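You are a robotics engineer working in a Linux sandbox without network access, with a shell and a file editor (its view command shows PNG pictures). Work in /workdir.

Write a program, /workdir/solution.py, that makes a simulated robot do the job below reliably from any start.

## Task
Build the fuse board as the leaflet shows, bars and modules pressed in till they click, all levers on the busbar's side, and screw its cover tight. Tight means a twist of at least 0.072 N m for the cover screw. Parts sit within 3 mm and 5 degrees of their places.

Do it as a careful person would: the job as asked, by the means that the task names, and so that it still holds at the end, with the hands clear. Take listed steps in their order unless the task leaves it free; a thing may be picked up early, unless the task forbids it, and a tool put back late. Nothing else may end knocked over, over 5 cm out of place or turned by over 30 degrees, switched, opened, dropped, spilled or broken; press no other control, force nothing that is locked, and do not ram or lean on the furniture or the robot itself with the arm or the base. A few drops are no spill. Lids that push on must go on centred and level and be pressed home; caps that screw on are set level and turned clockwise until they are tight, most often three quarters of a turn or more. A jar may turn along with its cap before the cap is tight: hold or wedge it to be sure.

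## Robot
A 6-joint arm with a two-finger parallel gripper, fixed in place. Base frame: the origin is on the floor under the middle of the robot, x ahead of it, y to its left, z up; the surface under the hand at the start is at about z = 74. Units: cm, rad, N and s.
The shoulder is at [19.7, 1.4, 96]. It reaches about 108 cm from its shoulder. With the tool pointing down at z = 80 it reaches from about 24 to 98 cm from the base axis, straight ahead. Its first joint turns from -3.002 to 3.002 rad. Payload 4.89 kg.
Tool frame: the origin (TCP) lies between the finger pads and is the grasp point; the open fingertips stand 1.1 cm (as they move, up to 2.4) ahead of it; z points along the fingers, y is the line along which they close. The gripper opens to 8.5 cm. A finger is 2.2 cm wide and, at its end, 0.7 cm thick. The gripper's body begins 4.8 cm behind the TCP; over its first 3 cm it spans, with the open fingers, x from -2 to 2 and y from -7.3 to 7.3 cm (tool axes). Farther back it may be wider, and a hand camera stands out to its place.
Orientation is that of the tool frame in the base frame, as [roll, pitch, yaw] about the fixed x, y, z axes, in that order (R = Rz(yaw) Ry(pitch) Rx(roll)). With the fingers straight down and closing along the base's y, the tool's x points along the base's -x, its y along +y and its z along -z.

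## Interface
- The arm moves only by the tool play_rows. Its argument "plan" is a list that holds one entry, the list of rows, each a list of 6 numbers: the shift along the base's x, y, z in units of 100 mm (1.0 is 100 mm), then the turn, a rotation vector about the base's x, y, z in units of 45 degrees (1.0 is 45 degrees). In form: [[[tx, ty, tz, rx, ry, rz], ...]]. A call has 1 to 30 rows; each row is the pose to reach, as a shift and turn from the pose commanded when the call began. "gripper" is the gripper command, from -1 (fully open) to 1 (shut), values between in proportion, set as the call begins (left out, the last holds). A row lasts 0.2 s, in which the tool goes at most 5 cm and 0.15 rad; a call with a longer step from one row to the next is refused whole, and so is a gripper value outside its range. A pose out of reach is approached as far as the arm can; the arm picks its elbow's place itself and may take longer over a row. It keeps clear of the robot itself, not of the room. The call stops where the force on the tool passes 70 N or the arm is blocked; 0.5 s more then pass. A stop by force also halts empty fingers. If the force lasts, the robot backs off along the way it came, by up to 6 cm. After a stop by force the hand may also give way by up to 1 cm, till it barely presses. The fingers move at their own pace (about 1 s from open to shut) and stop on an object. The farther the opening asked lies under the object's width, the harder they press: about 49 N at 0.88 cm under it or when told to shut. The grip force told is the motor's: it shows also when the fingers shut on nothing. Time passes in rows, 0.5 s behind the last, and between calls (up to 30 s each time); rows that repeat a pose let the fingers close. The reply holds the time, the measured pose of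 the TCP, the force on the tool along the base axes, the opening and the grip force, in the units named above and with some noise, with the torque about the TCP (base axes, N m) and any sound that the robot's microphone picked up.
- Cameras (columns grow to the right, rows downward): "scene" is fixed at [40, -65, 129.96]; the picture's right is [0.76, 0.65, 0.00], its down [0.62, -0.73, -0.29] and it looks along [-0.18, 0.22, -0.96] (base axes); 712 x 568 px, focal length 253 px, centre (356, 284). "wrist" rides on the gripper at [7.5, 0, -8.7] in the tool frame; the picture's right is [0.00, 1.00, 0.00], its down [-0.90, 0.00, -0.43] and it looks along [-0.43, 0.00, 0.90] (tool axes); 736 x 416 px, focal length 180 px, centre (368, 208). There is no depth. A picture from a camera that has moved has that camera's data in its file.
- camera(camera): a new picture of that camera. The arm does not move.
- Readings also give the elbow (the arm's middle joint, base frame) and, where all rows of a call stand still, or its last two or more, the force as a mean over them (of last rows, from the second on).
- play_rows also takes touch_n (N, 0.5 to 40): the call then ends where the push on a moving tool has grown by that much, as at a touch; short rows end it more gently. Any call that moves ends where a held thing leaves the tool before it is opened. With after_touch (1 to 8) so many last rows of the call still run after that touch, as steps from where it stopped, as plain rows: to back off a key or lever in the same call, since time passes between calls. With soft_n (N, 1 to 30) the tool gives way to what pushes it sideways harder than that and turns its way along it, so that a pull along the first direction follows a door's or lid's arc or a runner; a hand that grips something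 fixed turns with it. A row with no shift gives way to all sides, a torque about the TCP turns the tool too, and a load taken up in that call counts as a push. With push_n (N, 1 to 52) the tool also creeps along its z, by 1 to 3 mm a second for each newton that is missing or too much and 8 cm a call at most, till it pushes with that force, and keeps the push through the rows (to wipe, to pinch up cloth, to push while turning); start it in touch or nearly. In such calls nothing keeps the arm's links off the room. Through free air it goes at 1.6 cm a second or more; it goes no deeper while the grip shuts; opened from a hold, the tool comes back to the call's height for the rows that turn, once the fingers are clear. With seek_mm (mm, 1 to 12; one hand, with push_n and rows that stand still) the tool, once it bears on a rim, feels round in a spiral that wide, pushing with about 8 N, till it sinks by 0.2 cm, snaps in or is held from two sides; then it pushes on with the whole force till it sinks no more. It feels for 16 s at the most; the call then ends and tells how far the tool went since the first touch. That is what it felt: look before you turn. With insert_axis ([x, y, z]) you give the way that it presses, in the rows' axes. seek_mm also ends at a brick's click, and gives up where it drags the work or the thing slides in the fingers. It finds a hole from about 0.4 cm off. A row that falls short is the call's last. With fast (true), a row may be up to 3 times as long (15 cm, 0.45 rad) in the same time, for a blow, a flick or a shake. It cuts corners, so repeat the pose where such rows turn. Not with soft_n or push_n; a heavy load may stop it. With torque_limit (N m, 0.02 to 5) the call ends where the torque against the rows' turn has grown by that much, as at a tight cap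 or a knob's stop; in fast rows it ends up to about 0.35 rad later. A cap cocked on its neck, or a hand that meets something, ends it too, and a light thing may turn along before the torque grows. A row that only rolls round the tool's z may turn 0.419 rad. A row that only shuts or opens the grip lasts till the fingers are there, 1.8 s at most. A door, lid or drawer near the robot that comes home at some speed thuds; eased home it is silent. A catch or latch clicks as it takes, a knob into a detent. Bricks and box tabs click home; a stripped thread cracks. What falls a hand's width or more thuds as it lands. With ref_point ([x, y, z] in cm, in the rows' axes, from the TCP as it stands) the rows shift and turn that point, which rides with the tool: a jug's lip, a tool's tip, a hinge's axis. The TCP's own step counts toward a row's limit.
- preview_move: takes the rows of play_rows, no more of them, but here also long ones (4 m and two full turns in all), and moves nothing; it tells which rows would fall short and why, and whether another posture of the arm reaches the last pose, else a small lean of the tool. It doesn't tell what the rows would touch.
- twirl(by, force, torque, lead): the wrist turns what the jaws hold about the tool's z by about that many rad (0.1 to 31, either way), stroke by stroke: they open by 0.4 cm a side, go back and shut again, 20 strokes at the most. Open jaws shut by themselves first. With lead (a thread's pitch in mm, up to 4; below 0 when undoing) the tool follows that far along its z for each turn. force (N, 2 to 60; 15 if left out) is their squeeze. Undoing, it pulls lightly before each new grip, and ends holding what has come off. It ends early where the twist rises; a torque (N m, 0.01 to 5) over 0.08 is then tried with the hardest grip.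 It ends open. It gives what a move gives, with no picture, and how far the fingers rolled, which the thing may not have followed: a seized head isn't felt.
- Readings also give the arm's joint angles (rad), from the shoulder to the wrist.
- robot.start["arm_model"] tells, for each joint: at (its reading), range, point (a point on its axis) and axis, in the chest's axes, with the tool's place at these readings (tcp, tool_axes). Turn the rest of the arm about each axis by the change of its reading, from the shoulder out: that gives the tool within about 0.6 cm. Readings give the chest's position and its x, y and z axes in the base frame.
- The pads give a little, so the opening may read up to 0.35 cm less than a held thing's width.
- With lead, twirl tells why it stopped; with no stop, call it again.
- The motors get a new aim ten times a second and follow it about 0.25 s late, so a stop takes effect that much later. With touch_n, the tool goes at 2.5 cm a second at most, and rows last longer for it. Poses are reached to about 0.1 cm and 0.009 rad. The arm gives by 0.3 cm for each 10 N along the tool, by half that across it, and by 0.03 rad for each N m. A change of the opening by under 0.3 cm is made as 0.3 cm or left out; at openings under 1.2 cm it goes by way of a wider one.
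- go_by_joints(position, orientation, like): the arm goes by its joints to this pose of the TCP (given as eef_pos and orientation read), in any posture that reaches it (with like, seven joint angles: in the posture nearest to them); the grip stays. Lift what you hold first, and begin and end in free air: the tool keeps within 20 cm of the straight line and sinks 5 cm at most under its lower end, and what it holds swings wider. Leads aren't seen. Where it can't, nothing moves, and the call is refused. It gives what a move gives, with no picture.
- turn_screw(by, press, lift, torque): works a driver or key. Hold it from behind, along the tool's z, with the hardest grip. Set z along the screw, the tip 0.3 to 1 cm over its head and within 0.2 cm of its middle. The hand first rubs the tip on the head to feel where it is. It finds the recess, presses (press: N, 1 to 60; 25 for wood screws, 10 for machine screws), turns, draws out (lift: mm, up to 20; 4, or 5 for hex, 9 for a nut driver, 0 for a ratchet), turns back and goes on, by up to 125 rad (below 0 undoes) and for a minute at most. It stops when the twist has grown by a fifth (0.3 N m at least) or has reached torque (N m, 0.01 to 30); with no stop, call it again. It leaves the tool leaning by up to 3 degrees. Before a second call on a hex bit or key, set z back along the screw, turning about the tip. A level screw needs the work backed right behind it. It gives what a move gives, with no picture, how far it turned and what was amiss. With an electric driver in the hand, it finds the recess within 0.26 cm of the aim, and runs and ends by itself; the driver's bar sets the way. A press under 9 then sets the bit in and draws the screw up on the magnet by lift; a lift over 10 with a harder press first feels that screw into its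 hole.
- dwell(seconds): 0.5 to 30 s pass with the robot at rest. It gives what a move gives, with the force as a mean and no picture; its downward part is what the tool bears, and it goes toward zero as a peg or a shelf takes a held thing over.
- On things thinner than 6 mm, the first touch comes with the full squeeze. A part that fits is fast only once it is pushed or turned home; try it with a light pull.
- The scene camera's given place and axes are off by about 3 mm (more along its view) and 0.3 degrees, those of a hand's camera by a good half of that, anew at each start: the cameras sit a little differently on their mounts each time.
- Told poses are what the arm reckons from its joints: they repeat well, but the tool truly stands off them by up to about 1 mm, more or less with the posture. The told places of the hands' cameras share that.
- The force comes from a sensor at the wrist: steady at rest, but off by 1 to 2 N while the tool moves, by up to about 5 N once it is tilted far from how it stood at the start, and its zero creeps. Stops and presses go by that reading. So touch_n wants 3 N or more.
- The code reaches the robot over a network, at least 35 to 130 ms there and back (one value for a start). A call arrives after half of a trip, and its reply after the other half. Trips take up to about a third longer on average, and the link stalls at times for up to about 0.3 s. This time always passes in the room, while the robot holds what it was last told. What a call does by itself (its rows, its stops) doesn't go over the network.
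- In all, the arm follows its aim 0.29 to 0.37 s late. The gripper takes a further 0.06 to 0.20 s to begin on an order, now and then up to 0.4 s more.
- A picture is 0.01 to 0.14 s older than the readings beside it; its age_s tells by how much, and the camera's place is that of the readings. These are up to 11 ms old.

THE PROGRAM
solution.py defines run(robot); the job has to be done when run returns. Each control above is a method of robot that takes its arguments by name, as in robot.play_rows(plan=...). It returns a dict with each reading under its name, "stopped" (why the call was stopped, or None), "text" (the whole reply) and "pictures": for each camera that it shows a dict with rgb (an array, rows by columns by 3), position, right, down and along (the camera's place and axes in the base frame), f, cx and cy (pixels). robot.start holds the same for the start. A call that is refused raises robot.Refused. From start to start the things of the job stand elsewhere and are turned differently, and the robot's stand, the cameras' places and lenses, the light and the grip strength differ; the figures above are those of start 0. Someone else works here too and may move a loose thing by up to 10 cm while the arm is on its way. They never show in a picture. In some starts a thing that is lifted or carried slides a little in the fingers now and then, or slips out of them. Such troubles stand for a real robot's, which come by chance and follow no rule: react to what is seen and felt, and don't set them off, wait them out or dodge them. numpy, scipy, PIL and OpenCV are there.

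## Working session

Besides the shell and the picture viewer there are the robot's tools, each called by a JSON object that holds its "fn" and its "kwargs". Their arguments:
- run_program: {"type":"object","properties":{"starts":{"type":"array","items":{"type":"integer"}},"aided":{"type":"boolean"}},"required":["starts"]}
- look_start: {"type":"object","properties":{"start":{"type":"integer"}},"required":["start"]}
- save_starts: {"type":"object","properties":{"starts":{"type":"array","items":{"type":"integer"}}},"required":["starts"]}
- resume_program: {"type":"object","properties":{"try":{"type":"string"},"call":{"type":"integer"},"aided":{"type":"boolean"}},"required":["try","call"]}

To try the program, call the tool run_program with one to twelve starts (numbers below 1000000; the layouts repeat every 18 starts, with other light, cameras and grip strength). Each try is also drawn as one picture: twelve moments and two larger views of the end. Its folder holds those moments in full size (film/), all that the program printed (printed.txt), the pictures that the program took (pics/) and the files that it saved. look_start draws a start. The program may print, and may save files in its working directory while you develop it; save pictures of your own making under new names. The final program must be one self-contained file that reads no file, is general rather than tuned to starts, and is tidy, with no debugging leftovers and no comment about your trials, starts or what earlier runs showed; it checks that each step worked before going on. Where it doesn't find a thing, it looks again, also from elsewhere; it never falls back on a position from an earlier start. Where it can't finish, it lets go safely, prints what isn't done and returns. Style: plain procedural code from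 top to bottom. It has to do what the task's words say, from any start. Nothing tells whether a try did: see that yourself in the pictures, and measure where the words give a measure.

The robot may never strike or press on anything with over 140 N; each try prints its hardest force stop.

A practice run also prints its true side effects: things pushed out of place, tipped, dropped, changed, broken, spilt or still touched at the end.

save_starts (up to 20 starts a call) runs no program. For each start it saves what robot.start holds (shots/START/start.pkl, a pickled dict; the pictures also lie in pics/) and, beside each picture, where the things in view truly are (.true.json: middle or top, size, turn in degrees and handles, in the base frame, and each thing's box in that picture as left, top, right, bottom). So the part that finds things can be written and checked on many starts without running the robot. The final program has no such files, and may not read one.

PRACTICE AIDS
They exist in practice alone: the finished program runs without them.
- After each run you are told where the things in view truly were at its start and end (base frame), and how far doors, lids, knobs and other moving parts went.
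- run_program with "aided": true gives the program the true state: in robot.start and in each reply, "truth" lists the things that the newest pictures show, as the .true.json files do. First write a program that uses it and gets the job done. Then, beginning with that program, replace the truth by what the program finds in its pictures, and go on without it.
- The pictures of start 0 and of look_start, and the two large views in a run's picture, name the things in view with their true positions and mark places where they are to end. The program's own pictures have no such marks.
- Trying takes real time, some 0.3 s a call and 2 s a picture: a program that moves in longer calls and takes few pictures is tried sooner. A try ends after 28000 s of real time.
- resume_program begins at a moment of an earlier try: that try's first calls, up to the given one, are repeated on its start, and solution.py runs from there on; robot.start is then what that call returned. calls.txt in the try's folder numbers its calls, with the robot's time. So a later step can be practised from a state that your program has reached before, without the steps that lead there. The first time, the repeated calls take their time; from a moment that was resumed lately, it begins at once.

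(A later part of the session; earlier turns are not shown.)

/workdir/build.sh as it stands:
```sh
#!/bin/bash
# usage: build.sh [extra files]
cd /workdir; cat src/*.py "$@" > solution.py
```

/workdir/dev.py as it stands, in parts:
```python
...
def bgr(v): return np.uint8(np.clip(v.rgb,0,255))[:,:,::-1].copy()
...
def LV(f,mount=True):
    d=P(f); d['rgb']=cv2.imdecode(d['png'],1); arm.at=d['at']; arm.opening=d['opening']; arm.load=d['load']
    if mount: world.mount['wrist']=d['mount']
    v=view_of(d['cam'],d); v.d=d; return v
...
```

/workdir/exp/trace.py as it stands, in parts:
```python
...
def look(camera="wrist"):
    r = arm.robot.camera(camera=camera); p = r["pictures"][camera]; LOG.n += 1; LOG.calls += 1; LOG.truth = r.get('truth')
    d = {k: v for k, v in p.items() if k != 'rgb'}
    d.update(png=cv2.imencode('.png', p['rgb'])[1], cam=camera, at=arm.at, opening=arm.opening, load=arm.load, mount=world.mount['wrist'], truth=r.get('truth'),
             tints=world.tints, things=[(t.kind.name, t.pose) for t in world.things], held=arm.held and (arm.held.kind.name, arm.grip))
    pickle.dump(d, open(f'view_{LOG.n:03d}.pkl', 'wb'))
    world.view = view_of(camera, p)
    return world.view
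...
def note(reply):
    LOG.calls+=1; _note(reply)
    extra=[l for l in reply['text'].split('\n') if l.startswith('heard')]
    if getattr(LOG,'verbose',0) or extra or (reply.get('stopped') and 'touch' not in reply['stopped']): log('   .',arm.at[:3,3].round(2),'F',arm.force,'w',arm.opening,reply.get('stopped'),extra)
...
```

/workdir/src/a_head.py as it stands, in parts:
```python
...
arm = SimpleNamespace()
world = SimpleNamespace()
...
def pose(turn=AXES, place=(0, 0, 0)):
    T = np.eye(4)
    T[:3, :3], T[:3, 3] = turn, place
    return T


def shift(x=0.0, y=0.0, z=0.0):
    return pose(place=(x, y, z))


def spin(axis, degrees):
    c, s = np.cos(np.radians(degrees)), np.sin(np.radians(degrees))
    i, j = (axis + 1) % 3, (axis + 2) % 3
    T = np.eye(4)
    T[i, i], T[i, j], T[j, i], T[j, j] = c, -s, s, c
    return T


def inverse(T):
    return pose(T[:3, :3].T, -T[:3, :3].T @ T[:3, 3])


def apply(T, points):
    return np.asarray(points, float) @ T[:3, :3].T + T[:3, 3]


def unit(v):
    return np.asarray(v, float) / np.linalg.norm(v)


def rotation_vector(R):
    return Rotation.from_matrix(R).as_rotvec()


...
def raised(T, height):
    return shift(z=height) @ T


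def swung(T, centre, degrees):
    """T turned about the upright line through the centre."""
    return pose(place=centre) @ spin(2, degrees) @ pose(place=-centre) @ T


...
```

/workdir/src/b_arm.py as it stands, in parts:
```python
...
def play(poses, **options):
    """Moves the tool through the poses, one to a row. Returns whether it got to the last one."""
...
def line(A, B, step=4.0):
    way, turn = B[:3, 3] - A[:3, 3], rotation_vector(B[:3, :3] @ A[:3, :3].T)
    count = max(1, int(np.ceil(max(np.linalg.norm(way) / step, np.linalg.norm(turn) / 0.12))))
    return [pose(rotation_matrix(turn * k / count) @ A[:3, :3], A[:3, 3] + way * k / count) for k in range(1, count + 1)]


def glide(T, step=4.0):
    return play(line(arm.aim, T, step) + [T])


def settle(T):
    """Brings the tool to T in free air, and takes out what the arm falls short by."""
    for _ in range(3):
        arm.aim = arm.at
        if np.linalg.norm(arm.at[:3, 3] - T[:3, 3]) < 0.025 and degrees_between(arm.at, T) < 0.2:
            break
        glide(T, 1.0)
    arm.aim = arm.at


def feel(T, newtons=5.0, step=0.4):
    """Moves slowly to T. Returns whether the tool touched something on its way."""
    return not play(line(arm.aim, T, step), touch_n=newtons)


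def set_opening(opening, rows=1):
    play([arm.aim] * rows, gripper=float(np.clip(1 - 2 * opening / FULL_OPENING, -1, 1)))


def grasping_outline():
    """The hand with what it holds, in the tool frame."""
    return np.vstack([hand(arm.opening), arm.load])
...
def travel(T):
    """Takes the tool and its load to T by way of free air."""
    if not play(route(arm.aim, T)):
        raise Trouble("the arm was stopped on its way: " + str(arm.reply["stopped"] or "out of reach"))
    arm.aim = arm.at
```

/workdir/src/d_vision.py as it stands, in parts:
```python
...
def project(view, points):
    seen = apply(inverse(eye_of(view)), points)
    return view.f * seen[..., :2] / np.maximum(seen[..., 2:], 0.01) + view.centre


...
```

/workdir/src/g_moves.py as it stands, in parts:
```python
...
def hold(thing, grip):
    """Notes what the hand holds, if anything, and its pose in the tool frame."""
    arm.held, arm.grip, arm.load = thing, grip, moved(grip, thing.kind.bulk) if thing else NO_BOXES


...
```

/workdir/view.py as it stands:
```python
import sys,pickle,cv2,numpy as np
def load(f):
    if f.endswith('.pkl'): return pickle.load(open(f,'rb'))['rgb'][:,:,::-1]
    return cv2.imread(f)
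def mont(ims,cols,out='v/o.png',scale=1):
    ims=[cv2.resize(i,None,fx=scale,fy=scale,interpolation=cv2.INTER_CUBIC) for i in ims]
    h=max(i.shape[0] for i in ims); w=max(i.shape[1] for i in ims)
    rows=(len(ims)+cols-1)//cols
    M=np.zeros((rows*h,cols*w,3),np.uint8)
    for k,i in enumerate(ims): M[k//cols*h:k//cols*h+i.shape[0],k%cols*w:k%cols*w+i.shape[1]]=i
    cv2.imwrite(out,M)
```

{"fn": "resume_program", "kwargs": {"try": "026_start43", "call": 99}}

```text
start 43: the program ran to its end; ended at 307 s after 39 calls; force stops 0; side effects: fb busbar is still touched; picture: runs/028_start43/film.png
truly, at the start (base frame, cm): fuse board case middle [57.8, -34.9, 77.7], turned -143.0 degrees; cable entry middle [63.7, -8.5, 75.7], turned -113.0 degrees; cable entry middle [50.7, -13.2, 75.7], turned 140.0 degrees; fuse board cover middle [89.2, -7.9, 75.3], turned 38.0 degrees; earth bar middle [27.3, -44.6, 74.6], turned -48.0 degrees; neutral bar middle [13.1, -54.6, 74.6], turned -170.0 degrees; busbar middle [40.2, -24.6, 74.6], turned 50.0 degrees; main switch middle [32.5, -39.8, 77.9], turned -148.0 degrees; earth leakage switch middle [23.8, -71.1, 75.8], turned 88.0 degrees; orange lever breaker middle [27.4, -57.4, 77.9], turned -133.0 degrees; orange lever breaker middle [42.0, -47.5, 77.9], turned -117.0 degrees; blue lever breaker middle [37.3, -49.9, 77.9], turned -127.0 degrees; blue lever breaker middle [49.5, -67.6, 77.9], turned -148.0 degrees; green lever breaker middle [34.8, -67.6, 77.9], turned -103.0 degrees; green lever breaker middle [36.0, -59.4, 77.9], turned -145.0 degrees; blanking module middle [56.5, -5.5, 74.9], turned -2.0 degrees
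truly, at the end (base frame, cm): fuse board case middle [57.8, -34.9, 77.7], turned -143.0 degrees; cable entry middle [50.7, -13.2, 75.7], turned 140.0 degrees; fuse board cover middle [89.2, -7.9, 75.3], turned 38.0 degrees; earth bar middle [27.3, -44.6, 74.6], turned -48.0 degrees; neutral bar middle [13.1, -54.6, 74.6], turned -170.0 degrees; busbar middle [55.0, -28.6, 81.5], turned 37.0 degrees; main switch middle [32.5, -39.8, 77.9], turned -148.0 degrees; earth leakage switch middle [23.8, -71.1, 75.8], turned 88.0 degrees; orange lever breaker middle [27.4, -57.4, 77.9], turned -133.0 degrees; orange lever breaker middle [42.0, -47.5, 77.9], turned -117.0 degrees; blue lever breaker middle [37.3, -49.9, 77.9], turned -127.0 degrees; blue lever breaker middle [49.5, -67.6, 77.9], turned -148.0 degrees; green lever breaker middle [34.8, -67.6, 77.9], turned -103.0 degrees; green lever breaker middle [36.0, -59.4, 77.9], turned -145.0 degrees; blanking module middle [56.5, -5.5, 74.9], turned -2.0 degrees; fuse board leaflet middle [83.1, -50.7, 87.3], turned -130.0 degrees
 [-0.1  -0.22 -0.19] 262.6
[0.2 0.  0. ]          [ 0.19 -0.02  0.03] rot [-0.1  -0.22 -0.19] 263.7
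[0.3 0.  0. ]          [0.3  0.   0.01] rot [-0.1  -0.22 -0.19] 264.8
[0.4 0.  0. ]          [ 0.38  0.   -0.04] rot [-0.1  -0.22 -0.19] 265.9
[0.3 0.  0. ]          [ 0.31 -0.02 -0.01] rot [-0.1  -0.22 -0.19] 266.9
[0.2 0.  0. ]          [ 0.19 -0.03 -0.02] rot [-0.1  -0.22 -0.19] 268.1
[0.1 0.  0. ]          [ 0.1  -0.04 -0.05] rot [-0.1  -0.22 -0.19] 269.1
[0. 0. 0.]             [-0.01 -0.04 -0.01] rot [-0.1  -0.22 -0.19] 270.2
[0.  0.1 0. ]          [-0.01  0.06 -0.01] rot [-0.1  -0.22 -0.19] 271.4
[0.  0.2 0. ]          [-0.    0.17 -0.03] rot [-0.1  -0.22 -0.19] 272.4
[0.  0.3 0. ]          [ 0.01  0.28 -0.04] rot [-0.1  -0.22 -0.19] 273.5
[0.  0.4 0. ]          [-0.02  0.36 -0.06] rot [-0.1  -0.22 -0.19] 274.6
[0.  0.3 0. ]          [-0.01  0.25 -0.  ] rot [-0.1  -0.22 -0.19] 275.7
[0.  0.2 0. ]          [-0.    0.17 -0.01] rot [-0.1  -0.22 -0.19] 276.8
[0.  0.1 0. ]          [-0.01  0.08 -0.04] rot [-0.1  -0.22 -0.19] 277.9
[0. 0. 0.]             [-0.   -0.02 -0.05] rot [-0.1  -0.22 -0.19] 279.0
[ 0.   0.  -0.3]       [-0.   -0.02 -0.3 ] rot [-0.1  -0.22 -0.19] 280.1
[ 0.   0.  -0.6]       [-0.02  0.   -0.63] rot [-0.1  -0.22 -0.19] 281.2
[ 0.   0.  -0.9]       [-0.   -0.03 -0.95] rot [-0.1  -0.22 -0.19] 282.3
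[ 0.   0.  -0.6]       [-0.   -0.05 -0.63] rot [-0.1  -0.22 -0.19] 283.4
[ 0.   0.  -0.3]       [-0.   -0.04 -0.34] rot [-0.1  -0.22 -0.19] 284.5
[0. 0. 0.]             [-0.01 -0.02 -0.07] rot [-0.1  -0.22 -0.19] 285.6
wait                   [-0.01 -0.02 -0.07] rot [-0.1  -0.22 -0.19] 287.3
wait                   [-0.01 -0.02 -0.07] rot [-0.1  -0.22 -0.19] 289.0
feel[ 0.  0. -1.]      [ 0.02 -0.03 -1.04] rot [-0.1  -0.22 -0.19] 291.7
up[0. 0. 0.]           [-0.   -0.01  0.02] rot [-0.1  -0.22 -0.19] 293.0
feel[ 0.  0. -1.]      [-0.   -0.01 -0.99] rot [-0.1  -0.22 -0.19] 295.7
up[0. 0. 0.]           [-0.   -0.02 -0.  ] rot [-0.1  -0.22 -0.19] 297.0
feel[ 0.  0. -1.]      [-0.02 -0.01 -0.95] rot [-0.1  -0.22 -0.19] 299.7
up[0. 0. 0.]           [-0.01  0.01 -0.06] rot [-0.1  -0.22 -0.19] 301.0
settle                 [ 0.02 -0.04  0.04] rot [0.39 0.3  0.33] 302.1
settle                 [-0.   -0.03  0.02] rot [-0.1  -0.22 -0.19] 303.2
settle                 [0.01 0.07 0.01] rot [-0.1  -0.22 -0.19] 304.3
settle                 [ 0.02 -0.03 -0.  ] rot [-0.1   0.28  0.27] 305.4
settle                 [-0.09 -0.03 -0.03] rot [-0.1  -0.22 -0.24] 306.5
```

```bash
cd /workdir && for d in runs/025_start4[2-9] runs/025_start5*; do echo $d $(stat -c %y $d/calls.txt | cut -c12-19) $(grep -h "real" $d/printed.txt $d/log.txt 2>/dev/null | tail -1 | cut -c1-100); done; ls -la --time-style=full-iso runs/025_start42 | head -20; head -3 runs/028_start43/printed.txt; nproc; ps aux | head -20
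```

```text
runs/025_start42 00:00:00 40 survey DONE t 93 real 207 cpu 32
runs/025_start43 00:00:00 190 survey DONE t 408 real 384 cpu 50
runs/025_start44 00:00:00 182 survey DONE t 403 real 379 cpu 51
runs/025_start45 00:00:00 42 survey DONE t 127 real 216 cpu 31
runs/025_start46 00:00:00 96 survey DONE t 231 real 275 cpu 36
runs/025_start47 00:00:00 223 survey DONE t 470 real 423 cpu 46
runs/025_start48 00:00:00 47 survey DONE t 137 real 219 cpu 32
runs/025_start49 00:00:00 42 survey DONE t 131 real 216 cpu 32
runs/025_start50 00:00:00 173 survey DONE t 411 real 385 cpu 48
runs/025_start51 00:00:00 52 survey DONE t 150 real 240 cpu 34
runs/025_start52 00:00:00 64 survey DONE t 179 real 267 cpu 36
runs/025_start53 00:00:00 49 survey DONE t 146 real 243 cpu 34
total 12104
drwxr-xr-x  4 agent agent    4096 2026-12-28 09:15:05.153057788 +0000 .
drwxr-xr-x 63 agent agent    4096 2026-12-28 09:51:05.388965501 +0000 ..
-rw-r--r--  1 agent agent     717 1970-01-01 00:00:00.000000000 +0000 calls.txt
drwxr-xr-x  2 agent agent    4096 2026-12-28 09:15:04.705057808 +0000 film
-rw-r--r--  1 agent agent 1637155 1970-01-01 00:00:00.000000000 +0000 film.png
-rw-r--r--  1 agent agent    1444 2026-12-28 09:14:59.357559203 +0000 log.txt
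drwxr-xr-x  2 agent agent    4096 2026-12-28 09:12:44.776664941 +0000 pics
-rw-r--r--  1 agent agent      65 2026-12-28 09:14:59.358127005 +0000 printed.txt
-rw-r--r--  1 agent agent   67306 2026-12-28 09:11:31.336660682 +0000 solution.py
-rw-r--r--  1 agent agent 2136573 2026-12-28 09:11:33.878513839 +0000 start.pkl
-rw-r--r--  1 agent agent    8374 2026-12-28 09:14:59.357559203 +0000 state_0039.pkl
-rw-r--r--  1 agent agent  499985 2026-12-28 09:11:37.938722165 +0000 view_001.pkl
-rw-r--r--  1 agent agent  530685 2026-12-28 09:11:40.750984775 +0000 view_002.pkl
-rw-r--r--  1 agent agent  472450 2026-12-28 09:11:44.993950215 +0000 view_003.pkl
-rw-r--r--  1 agent agent  497031 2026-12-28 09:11:47.759861660 +0000 view_004.pkl
-rw-r--r--  1 agent agent  503577 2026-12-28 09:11:51.071393871 +0000 view_005.pkl
-rw-r--r--  1 agent agent  474316 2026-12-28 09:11:55.951055373 +0000 view_006.pkl
-rw-r--r--  1 agent agent  496242 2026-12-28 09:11:59.041530263 +0000 view_007.pkl
-rw-r--r--  1 agent agent  488094 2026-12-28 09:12:03.451990672 +0000 view_008.pkl
first                  [-0.02 -0.01 -0.06] rot [-0.1  -0.22 -0.19] 257.6
wait                   [-0.03 -0.01 -0.04] rot [-0.1  -0.22 -0.19] 258.9
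wait                   [-0.03 -0.01 -0.04] rot [-0.1  -0.22 -0.19] 260.2
2
USER       PID %CPU %MEM    VSZ   RSS TTY      STAT START   TIME COMMAND
root         1  0.3  0.3  65512 13284 ?        S<Ll 07:23   0:34 /process_api --firecracker-init --addr 0.0.0.0:2024 --max-ws-buffer-size 32768 --block-local-connections --log-vsock-port 5002 --control-vsock-port 5001 --listen-vsock-port 2024 --tcp-readiness-only --auth-required
root         2  0.0  0.0      0     0 ?        S    07:23   0:00 [kthreadd]
root         3  0.0  0.0      0     0 ?        S    07:23   0:00 [pool_workqueue_release]
root         4  0.0  0.0      0     0 ?        I<   07:23   0:00 [kworker/R-rcu_gp]
root         5  0.0  0.0      0     0 ?        I<   07:23   0:00 [kworker/R-sync_wq]
root         6  0.0  0.0      0     0 ?        I<   07:23   0:00 [kworker/R-kvfree_rcu_reclaim]
root         7  0.0  0.0      0     0 ?        I<   07:23   0:00 [kworker/R-slub_flushwq]
root         8  0.0  0.0      0     0 ?        I<   07:23   0:00 [kworker/R-netns]
root        10  0.0  0.0      0     0 ?        I<   07:23   0:00 [kworker/0:0H-kblockd]
root        13  0.0  0.0      0     0 ?        I<   07:23   0:00 [kworker/R-mm_percpu_wq]
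root        14  0.0  0.0      0     0 ?        S    07:23   0:00 [ksoftirqd/0]
root        15  0.0  0.0      0     0 ?        I    07:23   0:00 [rcu_preempt]
root        16  0.0  0.0      0     0 ?        S    07:23   0:00 [rcu_exp_par_gp_kthread_worker/0]
root        17  0.0  0.0      0     0 ?        S    07:23   0:00 [rcu_exp_gp_kthread_worker]
root        18  0.0  0.0      0     0 ?        S    07:23   0:00 [migration/0]
root        19  0.0  0.0      0     0 ?        I<   07:23   0:00 [kworker/R-vmap_drain]
root        20  0.0  0.0      0     0 ?        I<   07:23   0:00 [kworker/R-vmap_drain_helpers]
root        21  0.0  0.0      0     0 ?        S    07:23   0:00 [cpuhp/0]
root        22  0.0  0.0      0     0 ?        S    07:23   0:00 [cpuhp/1]
```

```bash
cd /workdir && df -h . | tail -1; du -sh runs; ls runs/026_start43/pics | head -8; ls runs/026_start43/pics | wc -l; ls runs/026_start43/view* | wc -l; ls runs/027_start43/pics; du -sh runs/026_start43/pics; free -m
```

```text
/dev/vda        252G  4.0G   78G   5% /
2.3G	runs
000_scene.json
000_scene.png
000_wrist.json
000_wrist.png
002_wrist.json
002_wrist.png
005_wrist.json
005_wrist.png
814
405
123_wrist.json
123_wrist.png
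154_wrist.json
154_wrist.png
177M	runs/026_start43/pics
               total        used        free      shared  buff/cache   available
Mem:            3984         348        3600          13         266        3636
Swap:              0           0           0
```

```bash
cd /workdir && python - <<'EOF'
import re
s=open('src/b_arm.py').read()
old=s[s.index('def settle(T):'):s.index('def set_opening')]
new='''def settle(T):
    """Brings the tool to T in free air. The arm moves in steps of 1 mm and half a degree; a greater miss is taken out."""
    for _ in range(3):
        glide(T, 1.0)
        if abs(arm.at - T)[:3, 3].max() < 0.085 and np.degrees(abs(rotation_vector(arm.at[:3, :3] @ T[:3, :3].T))).max() < 0.35:
            return
        arm.aim = arm.at


def feel(T, newtons=5.0, step=0.4):
    """Moves slowly to T. Returns whether the tool touched something on its way."""
    start = arm.aim[:3, 3]
    if play(line(arm.aim, T, step), touch_n=newtons):
        return False
    if "row's line" in arm.reply["text"]:
        way = unit(T[:3, 3] - start)
        arm.aim = pose(T[:3, :3], start + way * (way @ (arm.at[:3, 3] - start)))
    return True


'''
s=s.replace(old,new).replace('''"out of reach"))
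    arm.aim = arm.at
''','''"out of reach"))
''')
open('src/b_arm.py','w').write(s)
EOF
tail -5 src/b_arm.py; cat runs/020_start4/printed.txt | head -50 | cut -c1-150; cat exp/e15.py exp/e16.py | cut -c1-180
```

```text
def travel(T):
    """Takes the tool and its load to T by way of free air."""
    if not play(route(arm.aim, T)):
        raise Trouble("the arm was stopped on its way: " + str(arm.reply["stopped"] or "out of reach"))
[ 73.67553869 -29.66532157  83.04      ] [ 73.16698751 -30.08481108  82.        ]
[3.27 0.61 0.99] [ 0.02  0.53 -0.12]
touch [ 73.16 -30.03  81.93] [-0.8 -0.6  0.7] [ 0.151 -0.301  0.067] -0.06 stopped in row 16: the force on the tool changed by as much as was asked; t
press [ 73.16 -30.02  81.93] [-1.2 -0.4  3.9] [ 0.113 -0.322  0.076] -0.05 None 
5 [ 73.16 -29.99  81.92] [-0.9 -0.   4.1] [-0.045 -0.309 -0.007] -0.13 None 
10 [ 73.16 -30.    81.92] [-0.1  0.4  4.6] [-0.057 -0.038 -0.053] -0.17 None 
15 [ 73.15 -30.    81.92] [-0.5 -0.4  3.6] [ 0.186 -0.108 -0.034] -0.16 None 
20 [ 73.15 -30.01  81.82] [ 0.1 -0.4  2.7] [ 0.146 -0.015 -0.037] -0.16 None 
25 [ 73.17 -29.99  81.81] [-0.9 -1.2  3.3] [ 0.382 -0.272  0.024] -0.11 None 
30 [ 73.14 -30.    81.8 ] [-0.8 -0.9  2.6] [ 0.069 -0.152 -0.038] -0.17 None 
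35 [ 73.13 -30.    81.8 ] [-0.3 -0.2  2.9] [ 0.136 -0.193  0.034] -0.09 None 
40 [ 73.18 -29.99  81.81] [ 0.2 -0.7  2.7] [ 0.211 -0.104  0.013] -0.11 None 
45 [ 73.11 -29.99  81.81] [-0.1 -0.4  2.3] [ 0.045 -0.13   0.003] -0.12 None 
50 [ 73.17 -29.97  81.81] [-0.2 -0.1  3.3] [ 0.129 -0.176  0.052] -0.07 None 
55 [ 73.14 -29.98  81.82] [-0.4 -1.   3. ] [ 0.218 -0.246  0.117] -0.01 None 
60 [ 73.16 -30.01  81.8 ] [-0.9  0.1  2.9] [ 0.048 -0.281  0.129] 0.0 None 
65 [ 73.12 -29.95  81.8 ] [ 0.1 -0.2  3.7] [ 0.015 -0.11   0.169] 0.05 None 
70 [ 73.12 -29.95  81.8 ] [-0.4 -0.4  2.5] [ 0.143 -0.374  0.304] 0.18 None 
75 [ 73.13 -29.93  81.8 ] [-1.3  0.2  2.8] [ 0.053 -0.491  0.312] 0.18 None 
80 [ 73.14 -29.95  81.79] [-0.6 -0.6  3.2] [ 0.246 -0.324  0.305] 0.18 None 
85 [ 73.14 -29.99  81.81] [-0.9 -0.1  2.6] [ 0.067 -0.434  0.418] 0.29 None 
90 [ 73.13 -29.97  81.82] [-0.7  0.1  2.9] [-0.079 -0.47   0.487] 0.36 None 
95 [ 73.13 -29.97  81.8 ] [-0.9 -0.2  2.8] [ 0.034 -0.455  0.517] 0.39 None 
100 [ 73.15 -29.94  81.82] [-0.6  0.4  2.7] [-0.15  -0.396  0.577] 0.45 None 
105 [ 73.14 -29.95  81.83] [-1.6 -0.3  3.5] [ 0.174 -0.559  0.601] 0.47 None 
110 [ 73.15 -29.97  81.83] [-1.5 -0.4  2.6] [ 0.125 -0.704  0.63 ] 0.5 None 
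115 [ 73.18 -29.93  81.82] [-2.   0.6  3.4] [ 0.053 -0.689  0.779] 0.64 None 
120 [ 73.15 -29.96  81.81] [-1.5 -0.3  3.4] [ 0.013 -0.648  0.769] 0.64 None 
125 [ 73.15 -29.95  81.82] [-2.7 -0.4  2.9] [ 0.136 -0.907  0.875] 0.74 None 
130 [ 73.18 -29.96  81.83] [-2.1  0.1  2.6] [ 0.022 -0.791  0.914] 0.78 None 
135 [ 73.15 -29.97  81.81] [-2.6  0.3  3.4] [ 0.051 -0.923  0.935] 0.8 None 
140 [ 73.16 -29.98  81.81] [-2.2 -0.7  3.2] [ 0.179 -0.849  0.893] 0.77 None 
145 [ 73.17 -29.98  81.8 ] [-3.4  0.   3. ] [-0.014 -1.141  1.115] 0.98 None 
150 [ 73.22 -30.    81.84] [-2.4  0.9  3.3] [-0.274 -0.904  1.275] 1.14 None 
155 [ 73.23 -30.    81.8 ] [-2.2  0.3  4.7] [-0.155 -0.955  1.189] 1.06 None 
160 [ 73.25 -30.01  81.82] [-1.8 -0.4  6.6] [ 0.086 -1.1    1.143] 1.02 None 
165 [ 73.24 -30.01  81.82] [-1.9 -0.7  6.4] [ 0.145 -1.095  1.111] 0.99 None 
Traceback (most recent call last):
  File "solution.py", line 338, in run
    play([pose(place=p)@spin(2,-5*k)@pose(place=-p)@A]*4); tell(5*k)
    ~~~~^^^^^^^^^^^^^^^^^^^^^^^^^^^^^^^^^^^^^^^^^^^^^^^^^
  File "solution.py", line 210, in play
    note(arm.robot.play_rows(plan=[rows], **options))
         ~~~~~~~~~~~~~~~~~~~^^^^^^^^^^^^^^^^^^^^^^^^
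def vantage(point, distance, lean=0, side=0, roll=0):
    return (pose(place=point) @ spin(2, heading(arm.base - point) + side) @ spin(1, lean) @ spin(2, roll - side)
            @ tool_down((0, 0, 0), 0) @ shift(*(-CAMERA - (0, 0, distance))))
def run(robot):
    begin0(robot); world.headroom=14
    tr=robot.start['truth']; pickle.dump(robot.start,open('start.pkl','wb'))
    P=[np.array([*t['centre'][:2],74]) for t in tr]
    cov=[p for p,t in zip(P,tr) if 'cover' in t['name']][0]; case=[p for p,t in zip(P,tr) if 'case' in t['name']][0]
    P+=[cov+np.array([-14,14,0]),cov+np.array([-27,6,0])]
    todo=list(P); pts=[]
    while todo:
        p=max(todo,key=lambda p:sum(np.linalg.norm(p-q)<13 for q in todo)); pts.append(p); todo=[q for q in todo if np.linalg.norm(p-q)>=13]
    pts.sort(key=lambda p:heading(p-arm.base))
    for k,p in enumerate(pts):
        T=[T for T in (vantage(p,34,l) for l in (0,10,20,30,40)) if reachable(T)][0]
        try: travel(T)
        except Trouble: print(arm.reply['text']); travel(T)
        snap(f's{k}')
    for k,(l,s,r) in enumerate([(0,0,0),(25,0,90),(25,90,-90),(25,-90,140),(15,0,-140)]):
        T=vantage(case+(0,0,3),25,l,s,r)
        if reachable(T): travel(T); snap(f'c{k}')
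def rows_of(poses): return [np.r_[(T[:3, 3] - arm.aim[:3, 3]) / 10, rotation_vector(T[:3, :3] @ arm.aim[:3, :3].T) / (np.pi / 4)].tolist() for T in poses]
def run(robot):
    begin0(robot); world.headroom=14
    q0=joints_for(arm.at)
    for q2,q3,a,q5 in [(0,2,0,1.57),(0.25,1.5,0,1.57),(0.5,1.9,0,1.57),(0.8,1.4,0,1.57),(1.1,0.8,0,1.57),(1.35,0.3,0,1.57),(0.9,2.2,-1,1.57),(0.2,2.6,-1,1.57),(0.8,1.6,0,0.6),(0.8,
      for sg in (-1,1):
        qa=np.array([-0.8,q2,q3,q2+q3-a,q5,0])
        qs=[q0+(qa-q0)*k/5 for k in range(1,6)]+[qa+[sg*0.08*k,0,0,0,0,0] for k in range(1,26)]
        r=robot.preview_move(plan=[rows_of([links_at(q)[2] for q in qs])])
        import re
        m=re.search(r'row (\d+)',r['text'])
        if q2==0: print(r.keys(),r['text'][:500])
        print((q2,q3,a,q5),sg, (qs[int(m.group(1))-1][0].round(2), r['text'][m.start():m.start()+70]) if m else 'ok')
```

```bash
cd /workdir && cat > exp/s2.py <<'EOF'
def run(robot):
    arm.robot=robot; arm.heard=''; arm.base=np.array([6,0,96.]); world.bench=74.0; world.headroom=13; hold(None,None)
    world.mount={'wrist':np.eye(4),'scene':np.eye(4)}; world.tints={'wrist':[],'scene':[]}; world.things=[]
    note(robot.dwell(seconds=0.5)); arm.aim=arm.at; look()
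    tip=np.array([73.6755,-29.665,83.04]); head=np.array([73.15,-30.0,82.0])
    local=apply(inverse(arm.at),tip); A0=shift(*(head-tip))@arm.at   # tip at 82.0
    for az in (0,-40):
        A=swung(A0,head,az); out=[]
        for dy in np.arange(-.5,.51,.1):
            row=[]
            for dx in np.arange(-.5,.51,.1):
                if np.hypot(dx,dy)>.55 or az and abs(dx)>.31 or az and abs(dy)>.31: row.append('      '); continue
                B=shift(dx,dy)@A
                glide(raised(arm.aim,A[2,3]+.25-arm.aim[2,3])); glide(raised(B,.25)); p0=apply(arm.at,local); f0=arm.force
                feel(raised(B,-.6),3,.1); p1=apply(arm.at,local)
                play([raised(arm.aim,-.1)]*3); p=apply(arm.at,local)
                row.append(f'{p[2]-82:6.2f}'); out.append((dx,dy,*(p0-head),*(p1-head),*(p-head),*(arm.force-f0)))
            print(f'{dy:5.1f}',''.join(row))
        np.save(f'map{az}.npy',np.array(out))
    glide(raised(A0,.3)); look()
EOF
./build.sh exp/trace.py exp/s2.py
```

```text
(no output)
```

{"fn": "resume_program", "kwargs": {"try": "019_start4", "call": 236, "aided": true}}

```text
start 4: the program ran to its end; ended at 1379 s after 588 calls; force stops 0; side effects: fb driver is still touched; picture: runs/029_start4/film.png
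truly, at the start (base frame, cm): fuse board case middle [65.3, -38.3, 77.7], turned -134.0 degrees; cable entry middle [45.1, -35.2, 75.7], turned -117.0 degrees; cable entry middle [52.2, -23.3, 75.7], turned 178.0 degrees; fuse board cover middle [91.8, -19.6, 75.3], turned -138.0 degrees; earth bar middle [19.9, -64.3, 74.6], turned 5.0 degrees; neutral bar middle [55.7, -77.4, 74.6], turned -55.0 degrees; busbar middle [33.8, -48.7, 74.6], turned -159.0 degrees; main switch middle [52.5, -53.6, 77.9], turned 52.0 degrees; earth leakage switch middle [58.4, -67.5, 75.8], turned -57.0 degrees; orange lever breaker middle [29.8, -67.5, 77.9], turned -132.0 degrees; orange lever breaker middle [48.0, -58.6, 77.9], turned -134.0 degrees; blue lever breaker middle [41.2, -58.2, 77.9], turned -132.0 degrees; blue lever breaker middle [36.8, -76.9, 77.9], turned -101.0 degrees; green lever breaker middle [45.3, -67.8, 77.9], turned -140.0 degrees; green lever breaker middle [34.3, -63.4, 77.9], turned -131.0 degrees; blanking module middle [58.2, -17.7, 74.9], turned -130.0 degrees
truly, at the end (base frame, cm): fuse board case middle [65.1, -38.4, 77.7], turned -134.0 degrees; cable entry middle [45.1, -35.2, 75.7], turned -117.0 degrees; cable entry middle [52.2, -23.3, 75.7], turned 178.0 degrees; fuse board cover middle [65.1, -38.4, 81.9], turned -134.0 degrees; earth bar middle [19.9, -64.3, 74.6], turned 5.0 degrees; neutral bar middle [55.7, -77.4, 74.6], turned -55.0 degrees; busbar middle [33.8, -48.7, 74.6], turned -159.0 degrees; main switch middle [52.5, -53.6, 77.9], turned 52.0 degrees; earth leakage switch middle [58.4, -67.5, 75.8], turned -57.0 degrees; orange lever breaker middle [29.8, -67.5, 77.9], turned -132.0 degrees; orange lever breaker middle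 [48.0, -58.6, 77.9], turned -134.0 degrees; blue lever breaker middle [41.2, -58.2, 77.9], turned -132.0 degrees; blue lever breaker middle [36.8, -76.9, 77.9], turned -101.0 degrees; green lever breaker middle [45.3, -67.8, 77.9], turned -140.0 degrees; green lever breaker middle [34.3, -63.4, 77.9], turned -131.0 degrees; blanking module middle [71.3, -31.8, 80.0], turned 46.0 degrees
 -0.5                    -0.28 -0.24  0.13 -0.28 -0.27                  
 -0.4               0.13 -0.10  0.11  0.12 -0.25 -0.27 -0.27            
 -0.3        -0.21  0.12  0.13  0.13  0.11  0.13 -0.28 -0.27 -0.26      
 -0.2  -0.28 -0.13  0.14  0.12  0.14  0.12  0.14  0.14 -0.16 -0.26 -0.27
 -0.1  -0.27 -0.23  0.11  0.13  0.10  0.12  0.13  0.13 -0.27 -0.28 -0.28
 -0.0  -0.14  0.09  0.13  0.13  0.13  0.14  0.13  0.13 -0.26 -0.26 -0.27
  0.1   0.12  0.10  0.12  0.12  0.12  0.12  0.12  0.12 -0.27 -0.28 -0.26
  0.2   0.12  0.12  0.11  0.12  0.13  0.14  0.14  0.12  0.12 -0.28 -0.26
  0.3         0.05  0.12 -0.08 -0.06  0.06  0.11  0.13  0.12 -0.29      
  0.4              -0.08 -0.07 -0.08  0.12  0.14  0.13 -0.08            
  0.5                    -0.07 -0.09 -0.03  0.10  0.13                  
 -0.5                                                                   
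 -0.4                                                                   
 -0.3              -0.29 -0.28 -0.29 -0.28 -0.31 -0.29 -0.29            
 -0.2              -0.29 -0.29 -0.28 -0.28 -0.30 -0.29 -0.28            
 -0.1              -0.29 -0.30 -0.27 -0.29 -0.29 -0.30 -0.29            
 -0.0              -0.29 -0.30 -0.32 -0.28 -0.28 -0.30 -0.30            
  0.1              -0.29 -0.30 -0.31 -0.28 -0.29 -0.31 -0.29            
  0.2              -0.30 -0.31 -0.20 -0.30 -0.31 -0.32 -0.31            
  0.3              -0.30 -0.32 -0.28 -0.32 -0.31 -0.30 -0.29            
  0.4                                                                   
  0.5
```

```bash
cd /workdir && python - <<'EOF'
import numpy as np
np.set_printoptions(suppress=True,linewidth=200,precision=2)
m=np.load('runs/029_start4/map0.npy'); m2=np.load('runs/029_start4/map-40.npy')
for r in m[::6]: print(r[:2],'miss',r[2:4]-r[:2],'z',r[4].round(2),'touch',r[5:8]-r[2:5]*[1,1,0],'press',r[8:11]-r[2:5]*[1,1,0],r[11:])
for r in m2[::8]: print(r[:2],'miss',r[2:4]-r[:2],'z',r[4].round(2),'touch',r[5:8]-r[2:5]*[1,1,0],'press',r[8:11]-r[2:5]*[1,1,0],r[11:])
import cv2
im=np.full((520,1040,3),255,np.uint8)
for k,c in enumerate((2,8)):
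  for r in m:
    z=r[10]; col=(0,0,255) if z>0.08 else (255,0,0) if z<-0.2 else (0,160,0)
    cv2.putText(im,f'{z*100:.0f}',(int(260+520*k+r[c]*330),int(260+r[c+1]*330)),0,.4,col,1)
cv2.imwrite('v/o.png',im)
EOF
grep -m2 stopped runs/029_start4/log.txt
```

```text
[-0.2 -0.5] miss [ 0.05 -0.02] z 0.3 touch [-0.03 -0.19 -0.23] press [ 0.03 -0.19 -0.28] [-0.15 -1.75  0.97]
[-0.2 -0.4] miss [0.03 0.01] z 0.17 touch [-0.05 -0.14 -0.14] press [-0.01 -0.14 -0.1 ] [-0.46 -0.65  0.38]
[-0.4 -0.3] miss [0.12 0.02] z 0.22 touch [-0.06 -0.02 -0.24] press [-0.09 -0.01 -0.21] [-0.71  0.06  1.23]
[ 0.2 -0.3] miss [0.07 0.03] z 0.23 touch [ 0.04 -0.12 -0.3 ] press [ 0.05 -0.11 -0.28] [ 0.62 -0.66  3.85]
[-0.2 -0.2] miss [0.09 0.  ] z 0.17 touch [ 0.   -0.01  0.12] press [-0.01  0.    0.12] [-0.25 -0.38  3.46]
[ 0.4 -0.2] miss [0.05 0.04] z 0.26 touch [ 0.08 -0.04 -0.26] press [ 0.09 -0.04 -0.26] [ 1.08 -0.46  2.76]
[-0.1 -0.1] miss [0.06 0.06] z 0.28 touch [ 0.01 -0.01  0.1 ] press [-0.   -0.01  0.1 ] [-0.22  0.03  3.25]
[ 0.5 -0.1] miss [0.09 0.05] z 0.21 touch [ 0.    0.01 -0.28] press [ 0.02 -0.01 -0.28] [ 0.02 -0.04  3.9 ]
[-0. -0.] miss [0.1  0.06] z 0.18 touch [-0.04 -0.03  0.14] press [-0.03 -0.04  0.14] [0.62 0.33 3.64]
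[-0.5  0.1] miss [-0.    0.06] z 0.21 touch [ 0.06 -0.02  0.12] press [ 0.05 -0.02  0.12] [-0.07 -0.28  3.36]
[0.1 0.1] miss [ 0.03 -0.02] z 0.2 touch [ 0.05 -0.03  0.12] press [ 0.04 -0.02  0.12] [0.75 0.07 2.58]
[-0.4  0.2] miss [0.07 0.03] z 0.21 touch [ 0.01 -0.03  0.12] press [-0.01 -0.02  0.12] [0.62 0.22 3.21]
[0.2 0.2] miss [ 0.01 -0.01] z 0.24 touch [ 0.03 -0.01  0.12] press [0.02 0.   0.12] [-0.28 -0.2   2.24]
[-0.2  0.3] miss [0.01 0.05] z 0.25 touch [ 0.02  0.07 -0.08] press [ 0.04  0.09 -0.08] [-0.59  0.95  2.55]
[0.4 0.3] miss [0.05 0.02] z 0.29 touch [ 0.12 -0.05 -0.28] press [ 0.13 -0.07 -0.29] [ 1.25 -1.66  3.28]
[0.2 0.4] miss [0.03 0.01] z 0.26 touch [-0.01  0.02  0.13] press [-0.01  0.02  0.13] [-0.61  0.73  3.17]
[0.2 0.5] miss [0.03 0.05] z 0.26 touch [ 0.01 -0.03  0.13] press [-0.   -0.02  0.13] [0.41 0.73 3.  ]
[-0.3 -0.3] miss [0.03 0.02] z 0.25 touch [ 0.01 -0.08 -0.29] press [ 0.   -0.06 -0.29] [ 0.59 -0.07  3.83]
[-0.2 -0.2] miss [ 0.03 -0.  ] z 0.23 touch [ 0.02 -0.04 -0.29] press [ 0.02 -0.03 -0.29] [-0.23  0.48  2.74]
[-0.1 -0.1] miss [-0.   -0.09] z 0.27 touch [ 0.01 -0.   -0.27] press [ 0.01 -0.03 -0.27] [-0.15 -0.65  3.66]
[-0. -0.] miss [-0.    0.01] z 0.26 touch [-0.01 -0.14 -0.29] press [-0.01 -0.16 -0.28] [ 1.76 -1.45  3.46]
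[0.1 0.1] miss [ 0.02 -0.05] z 0.25 touch [ 0.06 -0.05 -0.3 ] press [ 0.04 -0.05 -0.29] [ 0.6  -1.25  3.87]
[0.2 0.2] miss [-0.08 -0.01] z 0.21 touch [ 0.09 -0.08 -0.32] press [ 0.09 -0.07 -0.32] [0.17 0.24 3.66]
[0.3 0.3] miss [-0.03 -0.03] z 0.22 touch [ 0.04 -0.06 -0.29] press [ 0.03 -0.07 -0.29] [-0.46 -0.69  2.91]
   5     . [ 72.06 -30.33  99.71] F [ 3.5 -0.1  0.5] w 3.4 stopped in row 8: the force on the tool changed by as much as was asked; the commanded pose now lies on the row's line, as far along as the tool got []
   9     . [ 72.18 -30.32  99.68] F [ 3.2 -0.2  1.6] w 3.37 stopped in row 8: the force on the tool changed by as much as was asked; the commanded pose now lies on the row's line, as far along as the tool got []
```

View /workdir/v/o.png

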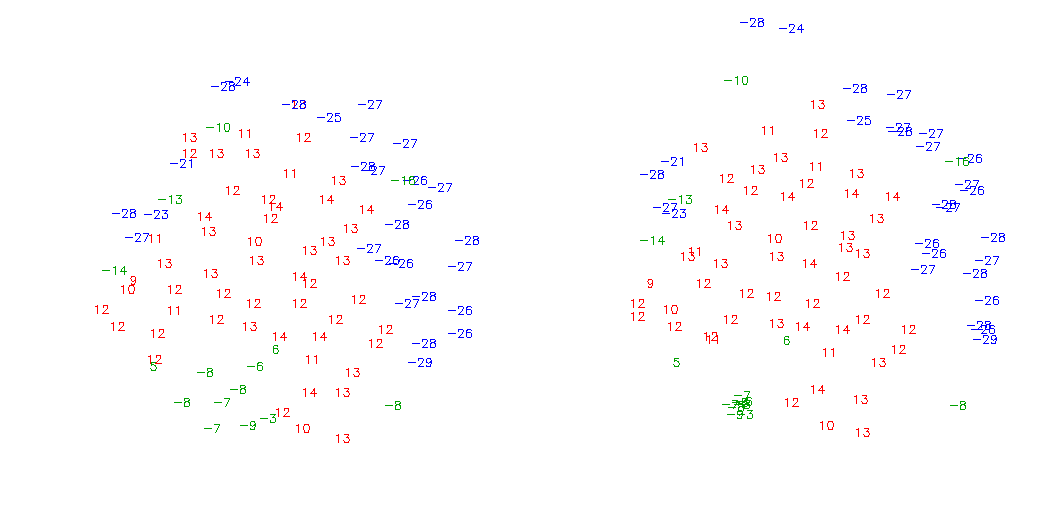

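```bash
cd /workdir && cat > t14.py <<'EOF'
from dev import *
ims=[]
for f in ('001','002'):
    v=LV(f'runs/029_start4/view_{f}.pkl'); ims.append(cv2.resize(bgr(v)[80:240,310:430],None,fx=4,fy=4,interpolation=cv2.INTER_CUBIC)); print(v.d['opening'],[q for q in v.d['truth'] if 'screw' in q['name'] or 'case' in q['name']])
mont(ims,2)
EOF
python t14.py
```

```text
3.4 [{'name': 'fuse board case', 'centre': [65.1, -38.4, 77.7], 'size': [30.0, 22.4, 7.4], 'yaw': -134.0, 'tilt': 0, 'foot_top_z': [74.0, 81.4]}]
3.23 [{'name': 'fuse board case', 'centre': [65.1, -38.4, 77.7], 'size': [30.0, 22.4, 7.4], 'yaw': -134.0, 'tilt': 0, 'foot_top_z': [74.0, 81.4]}]
```

View /workdir/v/o.png

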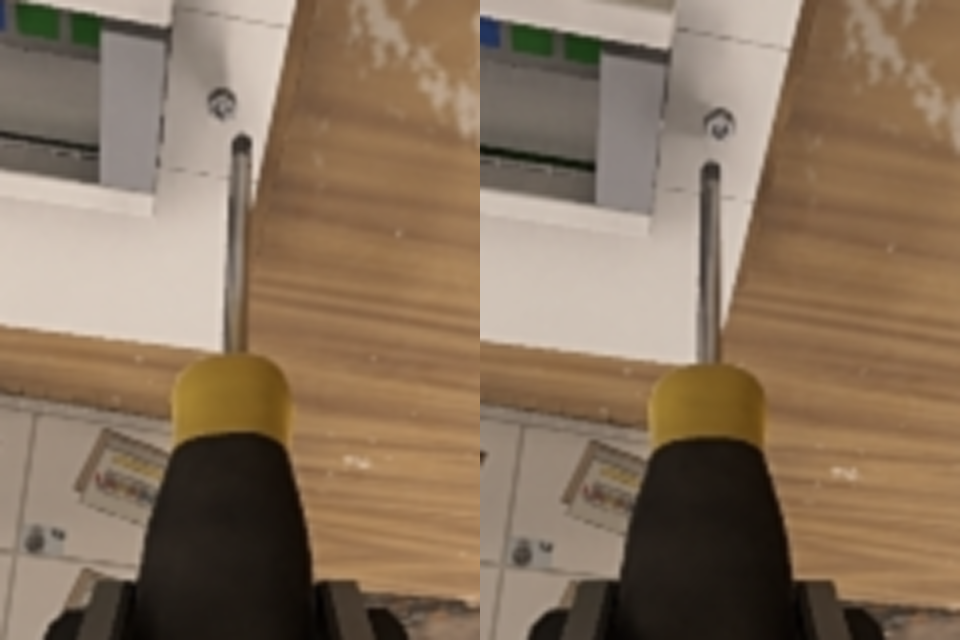

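```bash
cd /workdir && cat > exp/s2.py <<'EOF'
def run(robot):
    arm.robot=robot; arm.heard=''; arm.base=np.array([6,0,96.]); world.bench=74.0; world.headroom=13; hold(None,None)
    world.mount={'wrist':np.eye(4),'scene':np.eye(4)}; world.tints={'wrist':[],'scene':[]}; world.things=[]
    note(robot.dwell(seconds=0.5)); arm.aim=arm.at; look()
    tip=np.array([73.6755,-29.665,83.04]); head=np.array([73.15,-30.0,82.0])
    spot=head+spin(2,-134)[:3,1]*3
    A=shift(*(spot-tip)[:2])@arm.at; glide(A); F0=arm.force
    def tell(t): print(t,arm.at[:3,3].round(2),(arm.force-F0).round(1),arm.reply['torque'],arm.opening,arm.reply['stopped'])
    feel(raised(A,-2),4,.1); tell('touch')
    play([raised(arm.aim,-.35)]*3); tell('press')
    A=arm.aim; lean=np.degrees(np.arccos(-A[2,2])); print(lean)
    for k in range(1,7):
        play(line(arm.aim,A@spin(1,lean*k/6),1)+[A@spin(1,lean*k/6)]*2); tell(k)
    print(arm.at.round(3))
    glide(raised(arm.aim,1.5),.5); tell('up'); look()
    feel(raised(arm.aim,-2),4,.1); tell('touch')
    glide(raised(arm.aim,1),.5); glide(shift(*(head-spot)[:2])@arm.aim); look(); tell('over')
EOF
./build.sh exp/trace.py exp/s2.py; cat > t14.py <<'EOF'
from dev import *
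ims=[]
for f in sorted(glob.glob(sys.argv[1]+'/view*'))[-4:]:
    v=LV(f); ims.append(cv2.resize(bgr(v)[100:250,325:415],None,fx=4,fy=4,interpolation=cv2.INTER_CUBIC)); print(v.d['opening'],project(v,apply(arm.at,[(0,0,16.7)])))
mont(ims,4)
EOF
```

```text
(no output)
```

{"fn": "resume_program", "kwargs": {"try": "019_start4", "call": 236, "aided": true}}

```text
start 4: the program ran to its end; ended at 554 s after 17 calls; force stops 0; side effects: fb driver is still touched; picture: runs/030_start4/film.png
truly, at the start (base frame, cm): fuse board case middle [65.3, -38.3, 77.7], turned -134.0 degrees; cable entry middle [45.1, -35.2, 75.7], turned -117.0 degrees; cable entry middle [52.2, -23.3, 75.7], turned 178.0 degrees; fuse board cover middle [91.8, -19.6, 75.3], turned -138.0 degrees; earth bar middle [19.9, -64.3, 74.6], turned 5.0 degrees; neutral bar middle [55.7, -77.4, 74.6], turned -55.0 degrees; busbar middle [33.8, -48.7, 74.6], turned -159.0 degrees; main switch middle [52.5, -53.6, 77.9], turned 52.0 degrees; earth leakage switch middle [58.4, -67.5, 75.8], turned -57.0 degrees; orange lever breaker middle [29.8, -67.5, 77.9], turned -132.0 degrees; orange lever breaker middle [48.0, -58.6, 77.9], turned -134.0 degrees; blue lever breaker middle [41.2, -58.2, 77.9], turned -132.0 degrees; blue lever breaker middle [36.8, -76.9, 77.9], turned -101.0 degrees; green lever breaker middle [45.3, -67.8, 77.9], turned -140.0 degrees; green lever breaker middle [34.3, -63.4, 77.9], turned -131.0 degrees; blanking module middle [58.2, -17.7, 74.9], turned -130.0 degrees
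truly, at the end (base frame, cm): fuse board case middle [65.1, -38.4, 77.7], turned -134.0 degrees; cable entry middle [45.1, -35.2, 75.7], turned -117.0 degrees; cable entry middle [52.2, -23.3, 75.7], turned 178.0 degrees; fuse board cover middle [65.1, -38.4, 81.9], turned -134.0 degrees; earth bar middle [19.9, -64.3, 74.6], turned 5.0 degrees; neutral bar middle [55.7, -77.4, 74.6], turned -55.0 degrees; busbar middle [33.8, -48.7, 74.6], turned -159.0 degrees; main switch middle [52.5, -53.6, 77.9], turned 52.0 degrees; earth leakage switch middle [58.4, -67.5, 75.8], turned -57.0 degrees; orange lever breaker middle [29.8, -67.5, 77.9], turned -132.0 degrees; orange lever breaker middle [48.0, -58.6, 77.9], turned -134.0 degrees; blue lever breaker middle [41.2, -58.2, 77.9], turned -132.0 degrees; blue lever breaker middle [36.8, -76.9, 77.9], turned -101.0 degrees; green lever breaker middle [45.3, -67.8, 77.9], turned -140.0 degrees; green lever breaker middle [34.3, -63.4, 77.9], turned -131.0 degrees; blanking module middle [71.3, -31.8, 80.0], turned 46.0 degrees
touch [ 74.44 -31.85  99.69] [ 1.1 -0.4  1.5] [-0.06, 0.51, -0.15] 3.4 stopped in row 17: the force on the tool changed by as much as was asked; the commanded pose now lies on the row's line, as far along as the tool got
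press [ 74.43 -31.84  99.69] [ 0.2 -0.1  6.3] [0.0, 0.52, -0.13] 3.4 None
31.111624948319243
1 [ 74.45 -31.88  99.71] [ 1.4 -1.3  7.4] [-0.36, 0.05, -0.15] 3.37 None
2 [ 74.43 -31.89  99.64] [ 1.6 -2.8  4.5] [-0.34, -0.14, -0.04] 3.37 None
3 [ 74.36 -31.84  99.33] [-0.4 -0.7  0.5] [-0.05, 0.3, -0.05] 3.37 None
4 [ 74.37 -31.85  99.33] [-0.8 -1.1 -0.5] [0.1, 0.35, 0.0] 3.37 None
5 [ 74.36 -31.84  99.32] [-2.1 -0.4 -0.2] [-0.03, 0.15, 0.01] 3.37 None
6 [ 74.43 -31.88  99.29] [-2.  -0.6 -0.3] [-0.05, 0.1, 0.02] 3.37 None
[[-8.270e-01  5.620e-01 -0.000e+00  7.443e+01]
 [ 5.620e-01  8.270e-01 -0.000e+00 -3.188e+01]
 [ 0.000e+00 -1.000e-03 -1.000e+00  9.929e+01]
 [ 0.000e+00  0.000e+00  0.000e+00  1.000e+00]]
up [ 74.47 -31.89 100.79] [-1.7 -1.4 -1.1] [0.03, 0.17, 0.01] 3.37 None
touch [ 74.43 -31.85  98.77] [-1.2 -0.9 -0.9] [-0.03, 0.2, 0.01] 3.37 None
over [ 72.27 -29.76  99.84] [-1.3 -0.9 -0.6] [-0.03, 0.17, 0.03] 3.37 None
```

```bash
cd /workdir && python t14.py runs/030_start4
```

```text
3.4 [[367.41000418 178.77122365]]
3.37 [[367.35998852 178.75327434]]
3.37 [[367.35765168 178.41144053]]
```

View /workdir/v/o.png

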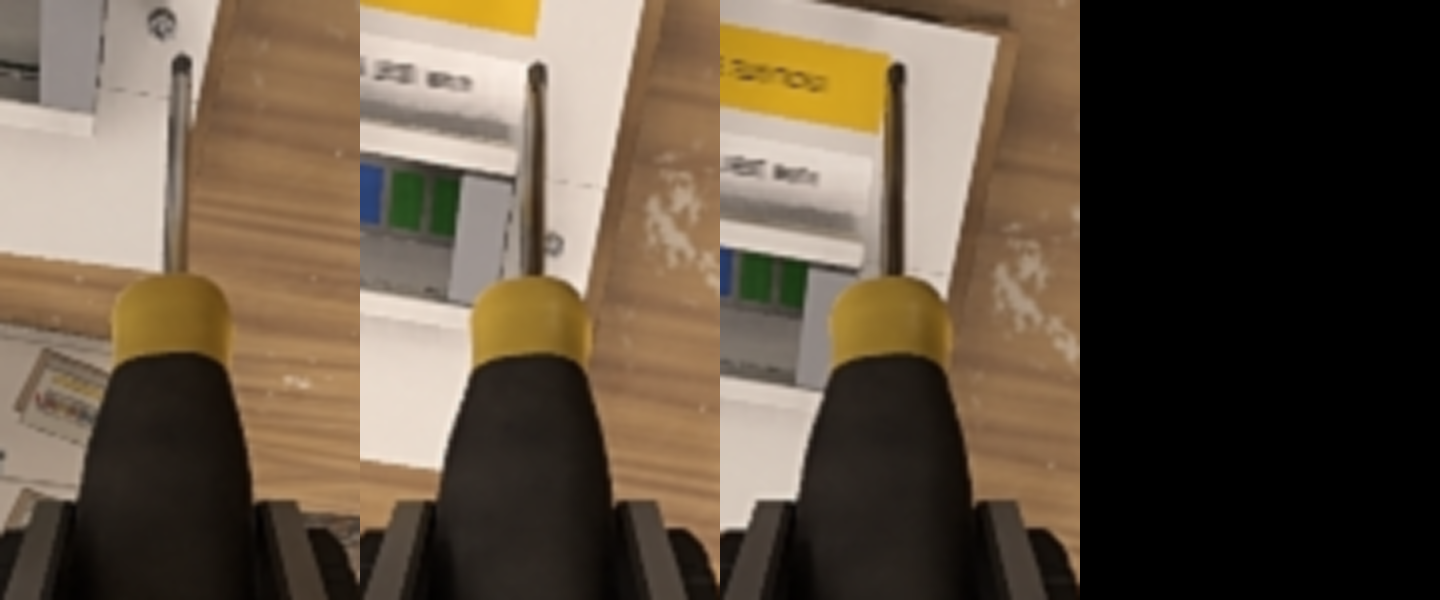

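```bash
cd /workdir && cat > exp/s2.py <<'EOF'
def run(robot):
    arm.robot=robot; arm.heard=''; arm.base=np.array([6,0,96.]); world.bench=74.0; world.headroom=13; hold(None,None)
    world.mount={'wrist':np.eye(4),'scene':np.eye(4)}; world.tints={'wrist':[],'scene':[]}; world.things=[]
    note(robot.dwell(seconds=0.5)); arm.aim=arm.at; look()
    tip=np.array([73.6755,-29.665,83.04]); head=np.array([73.15,-30.0,82.0])
    spot=head+spin(2,-134)[:3,1]*3
    A=shift(*(spot-tip)[:2])@arm.at; glide(A); F0=arm.force
    def tell(t): print(t,arm.at[:3,3].round(2),(arm.force-F0).round(1),arm.reply['torque'],arm.opening,arm.reply['grip_force'],(arm.reply['stopped'] or '')[:20])
    feel(raised(A,-2),4,.1); tell('touch')
    set_opening(arm.opening-.25,3); tell('light')
    play([raised(arm.aim,-.7)]*3); tell('press')
    A=arm.aim; lean=np.degrees(np.arccos(-A[2,2])); print(lean)
    for k in range(1,7):
        play(line(arm.aim,A@spin(1,lean*k/6),1)+[A@spin(1,lean*k/6)]*2); tell(k)
    set_opening(0,3); tell('hard')
    glide(raised(arm.aim,1.5),.5); tell('up'); look()
    feel(raised(arm.aim,-2),4,.1); tell('touch')
    glide(raised(arm.aim,1),.5); glide(shift(*(head-spot)[:2])@arm.aim); look(); tell('over')
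EOF
./build.sh exp/trace.py exp/s2.py
```

```text
(no output)
```

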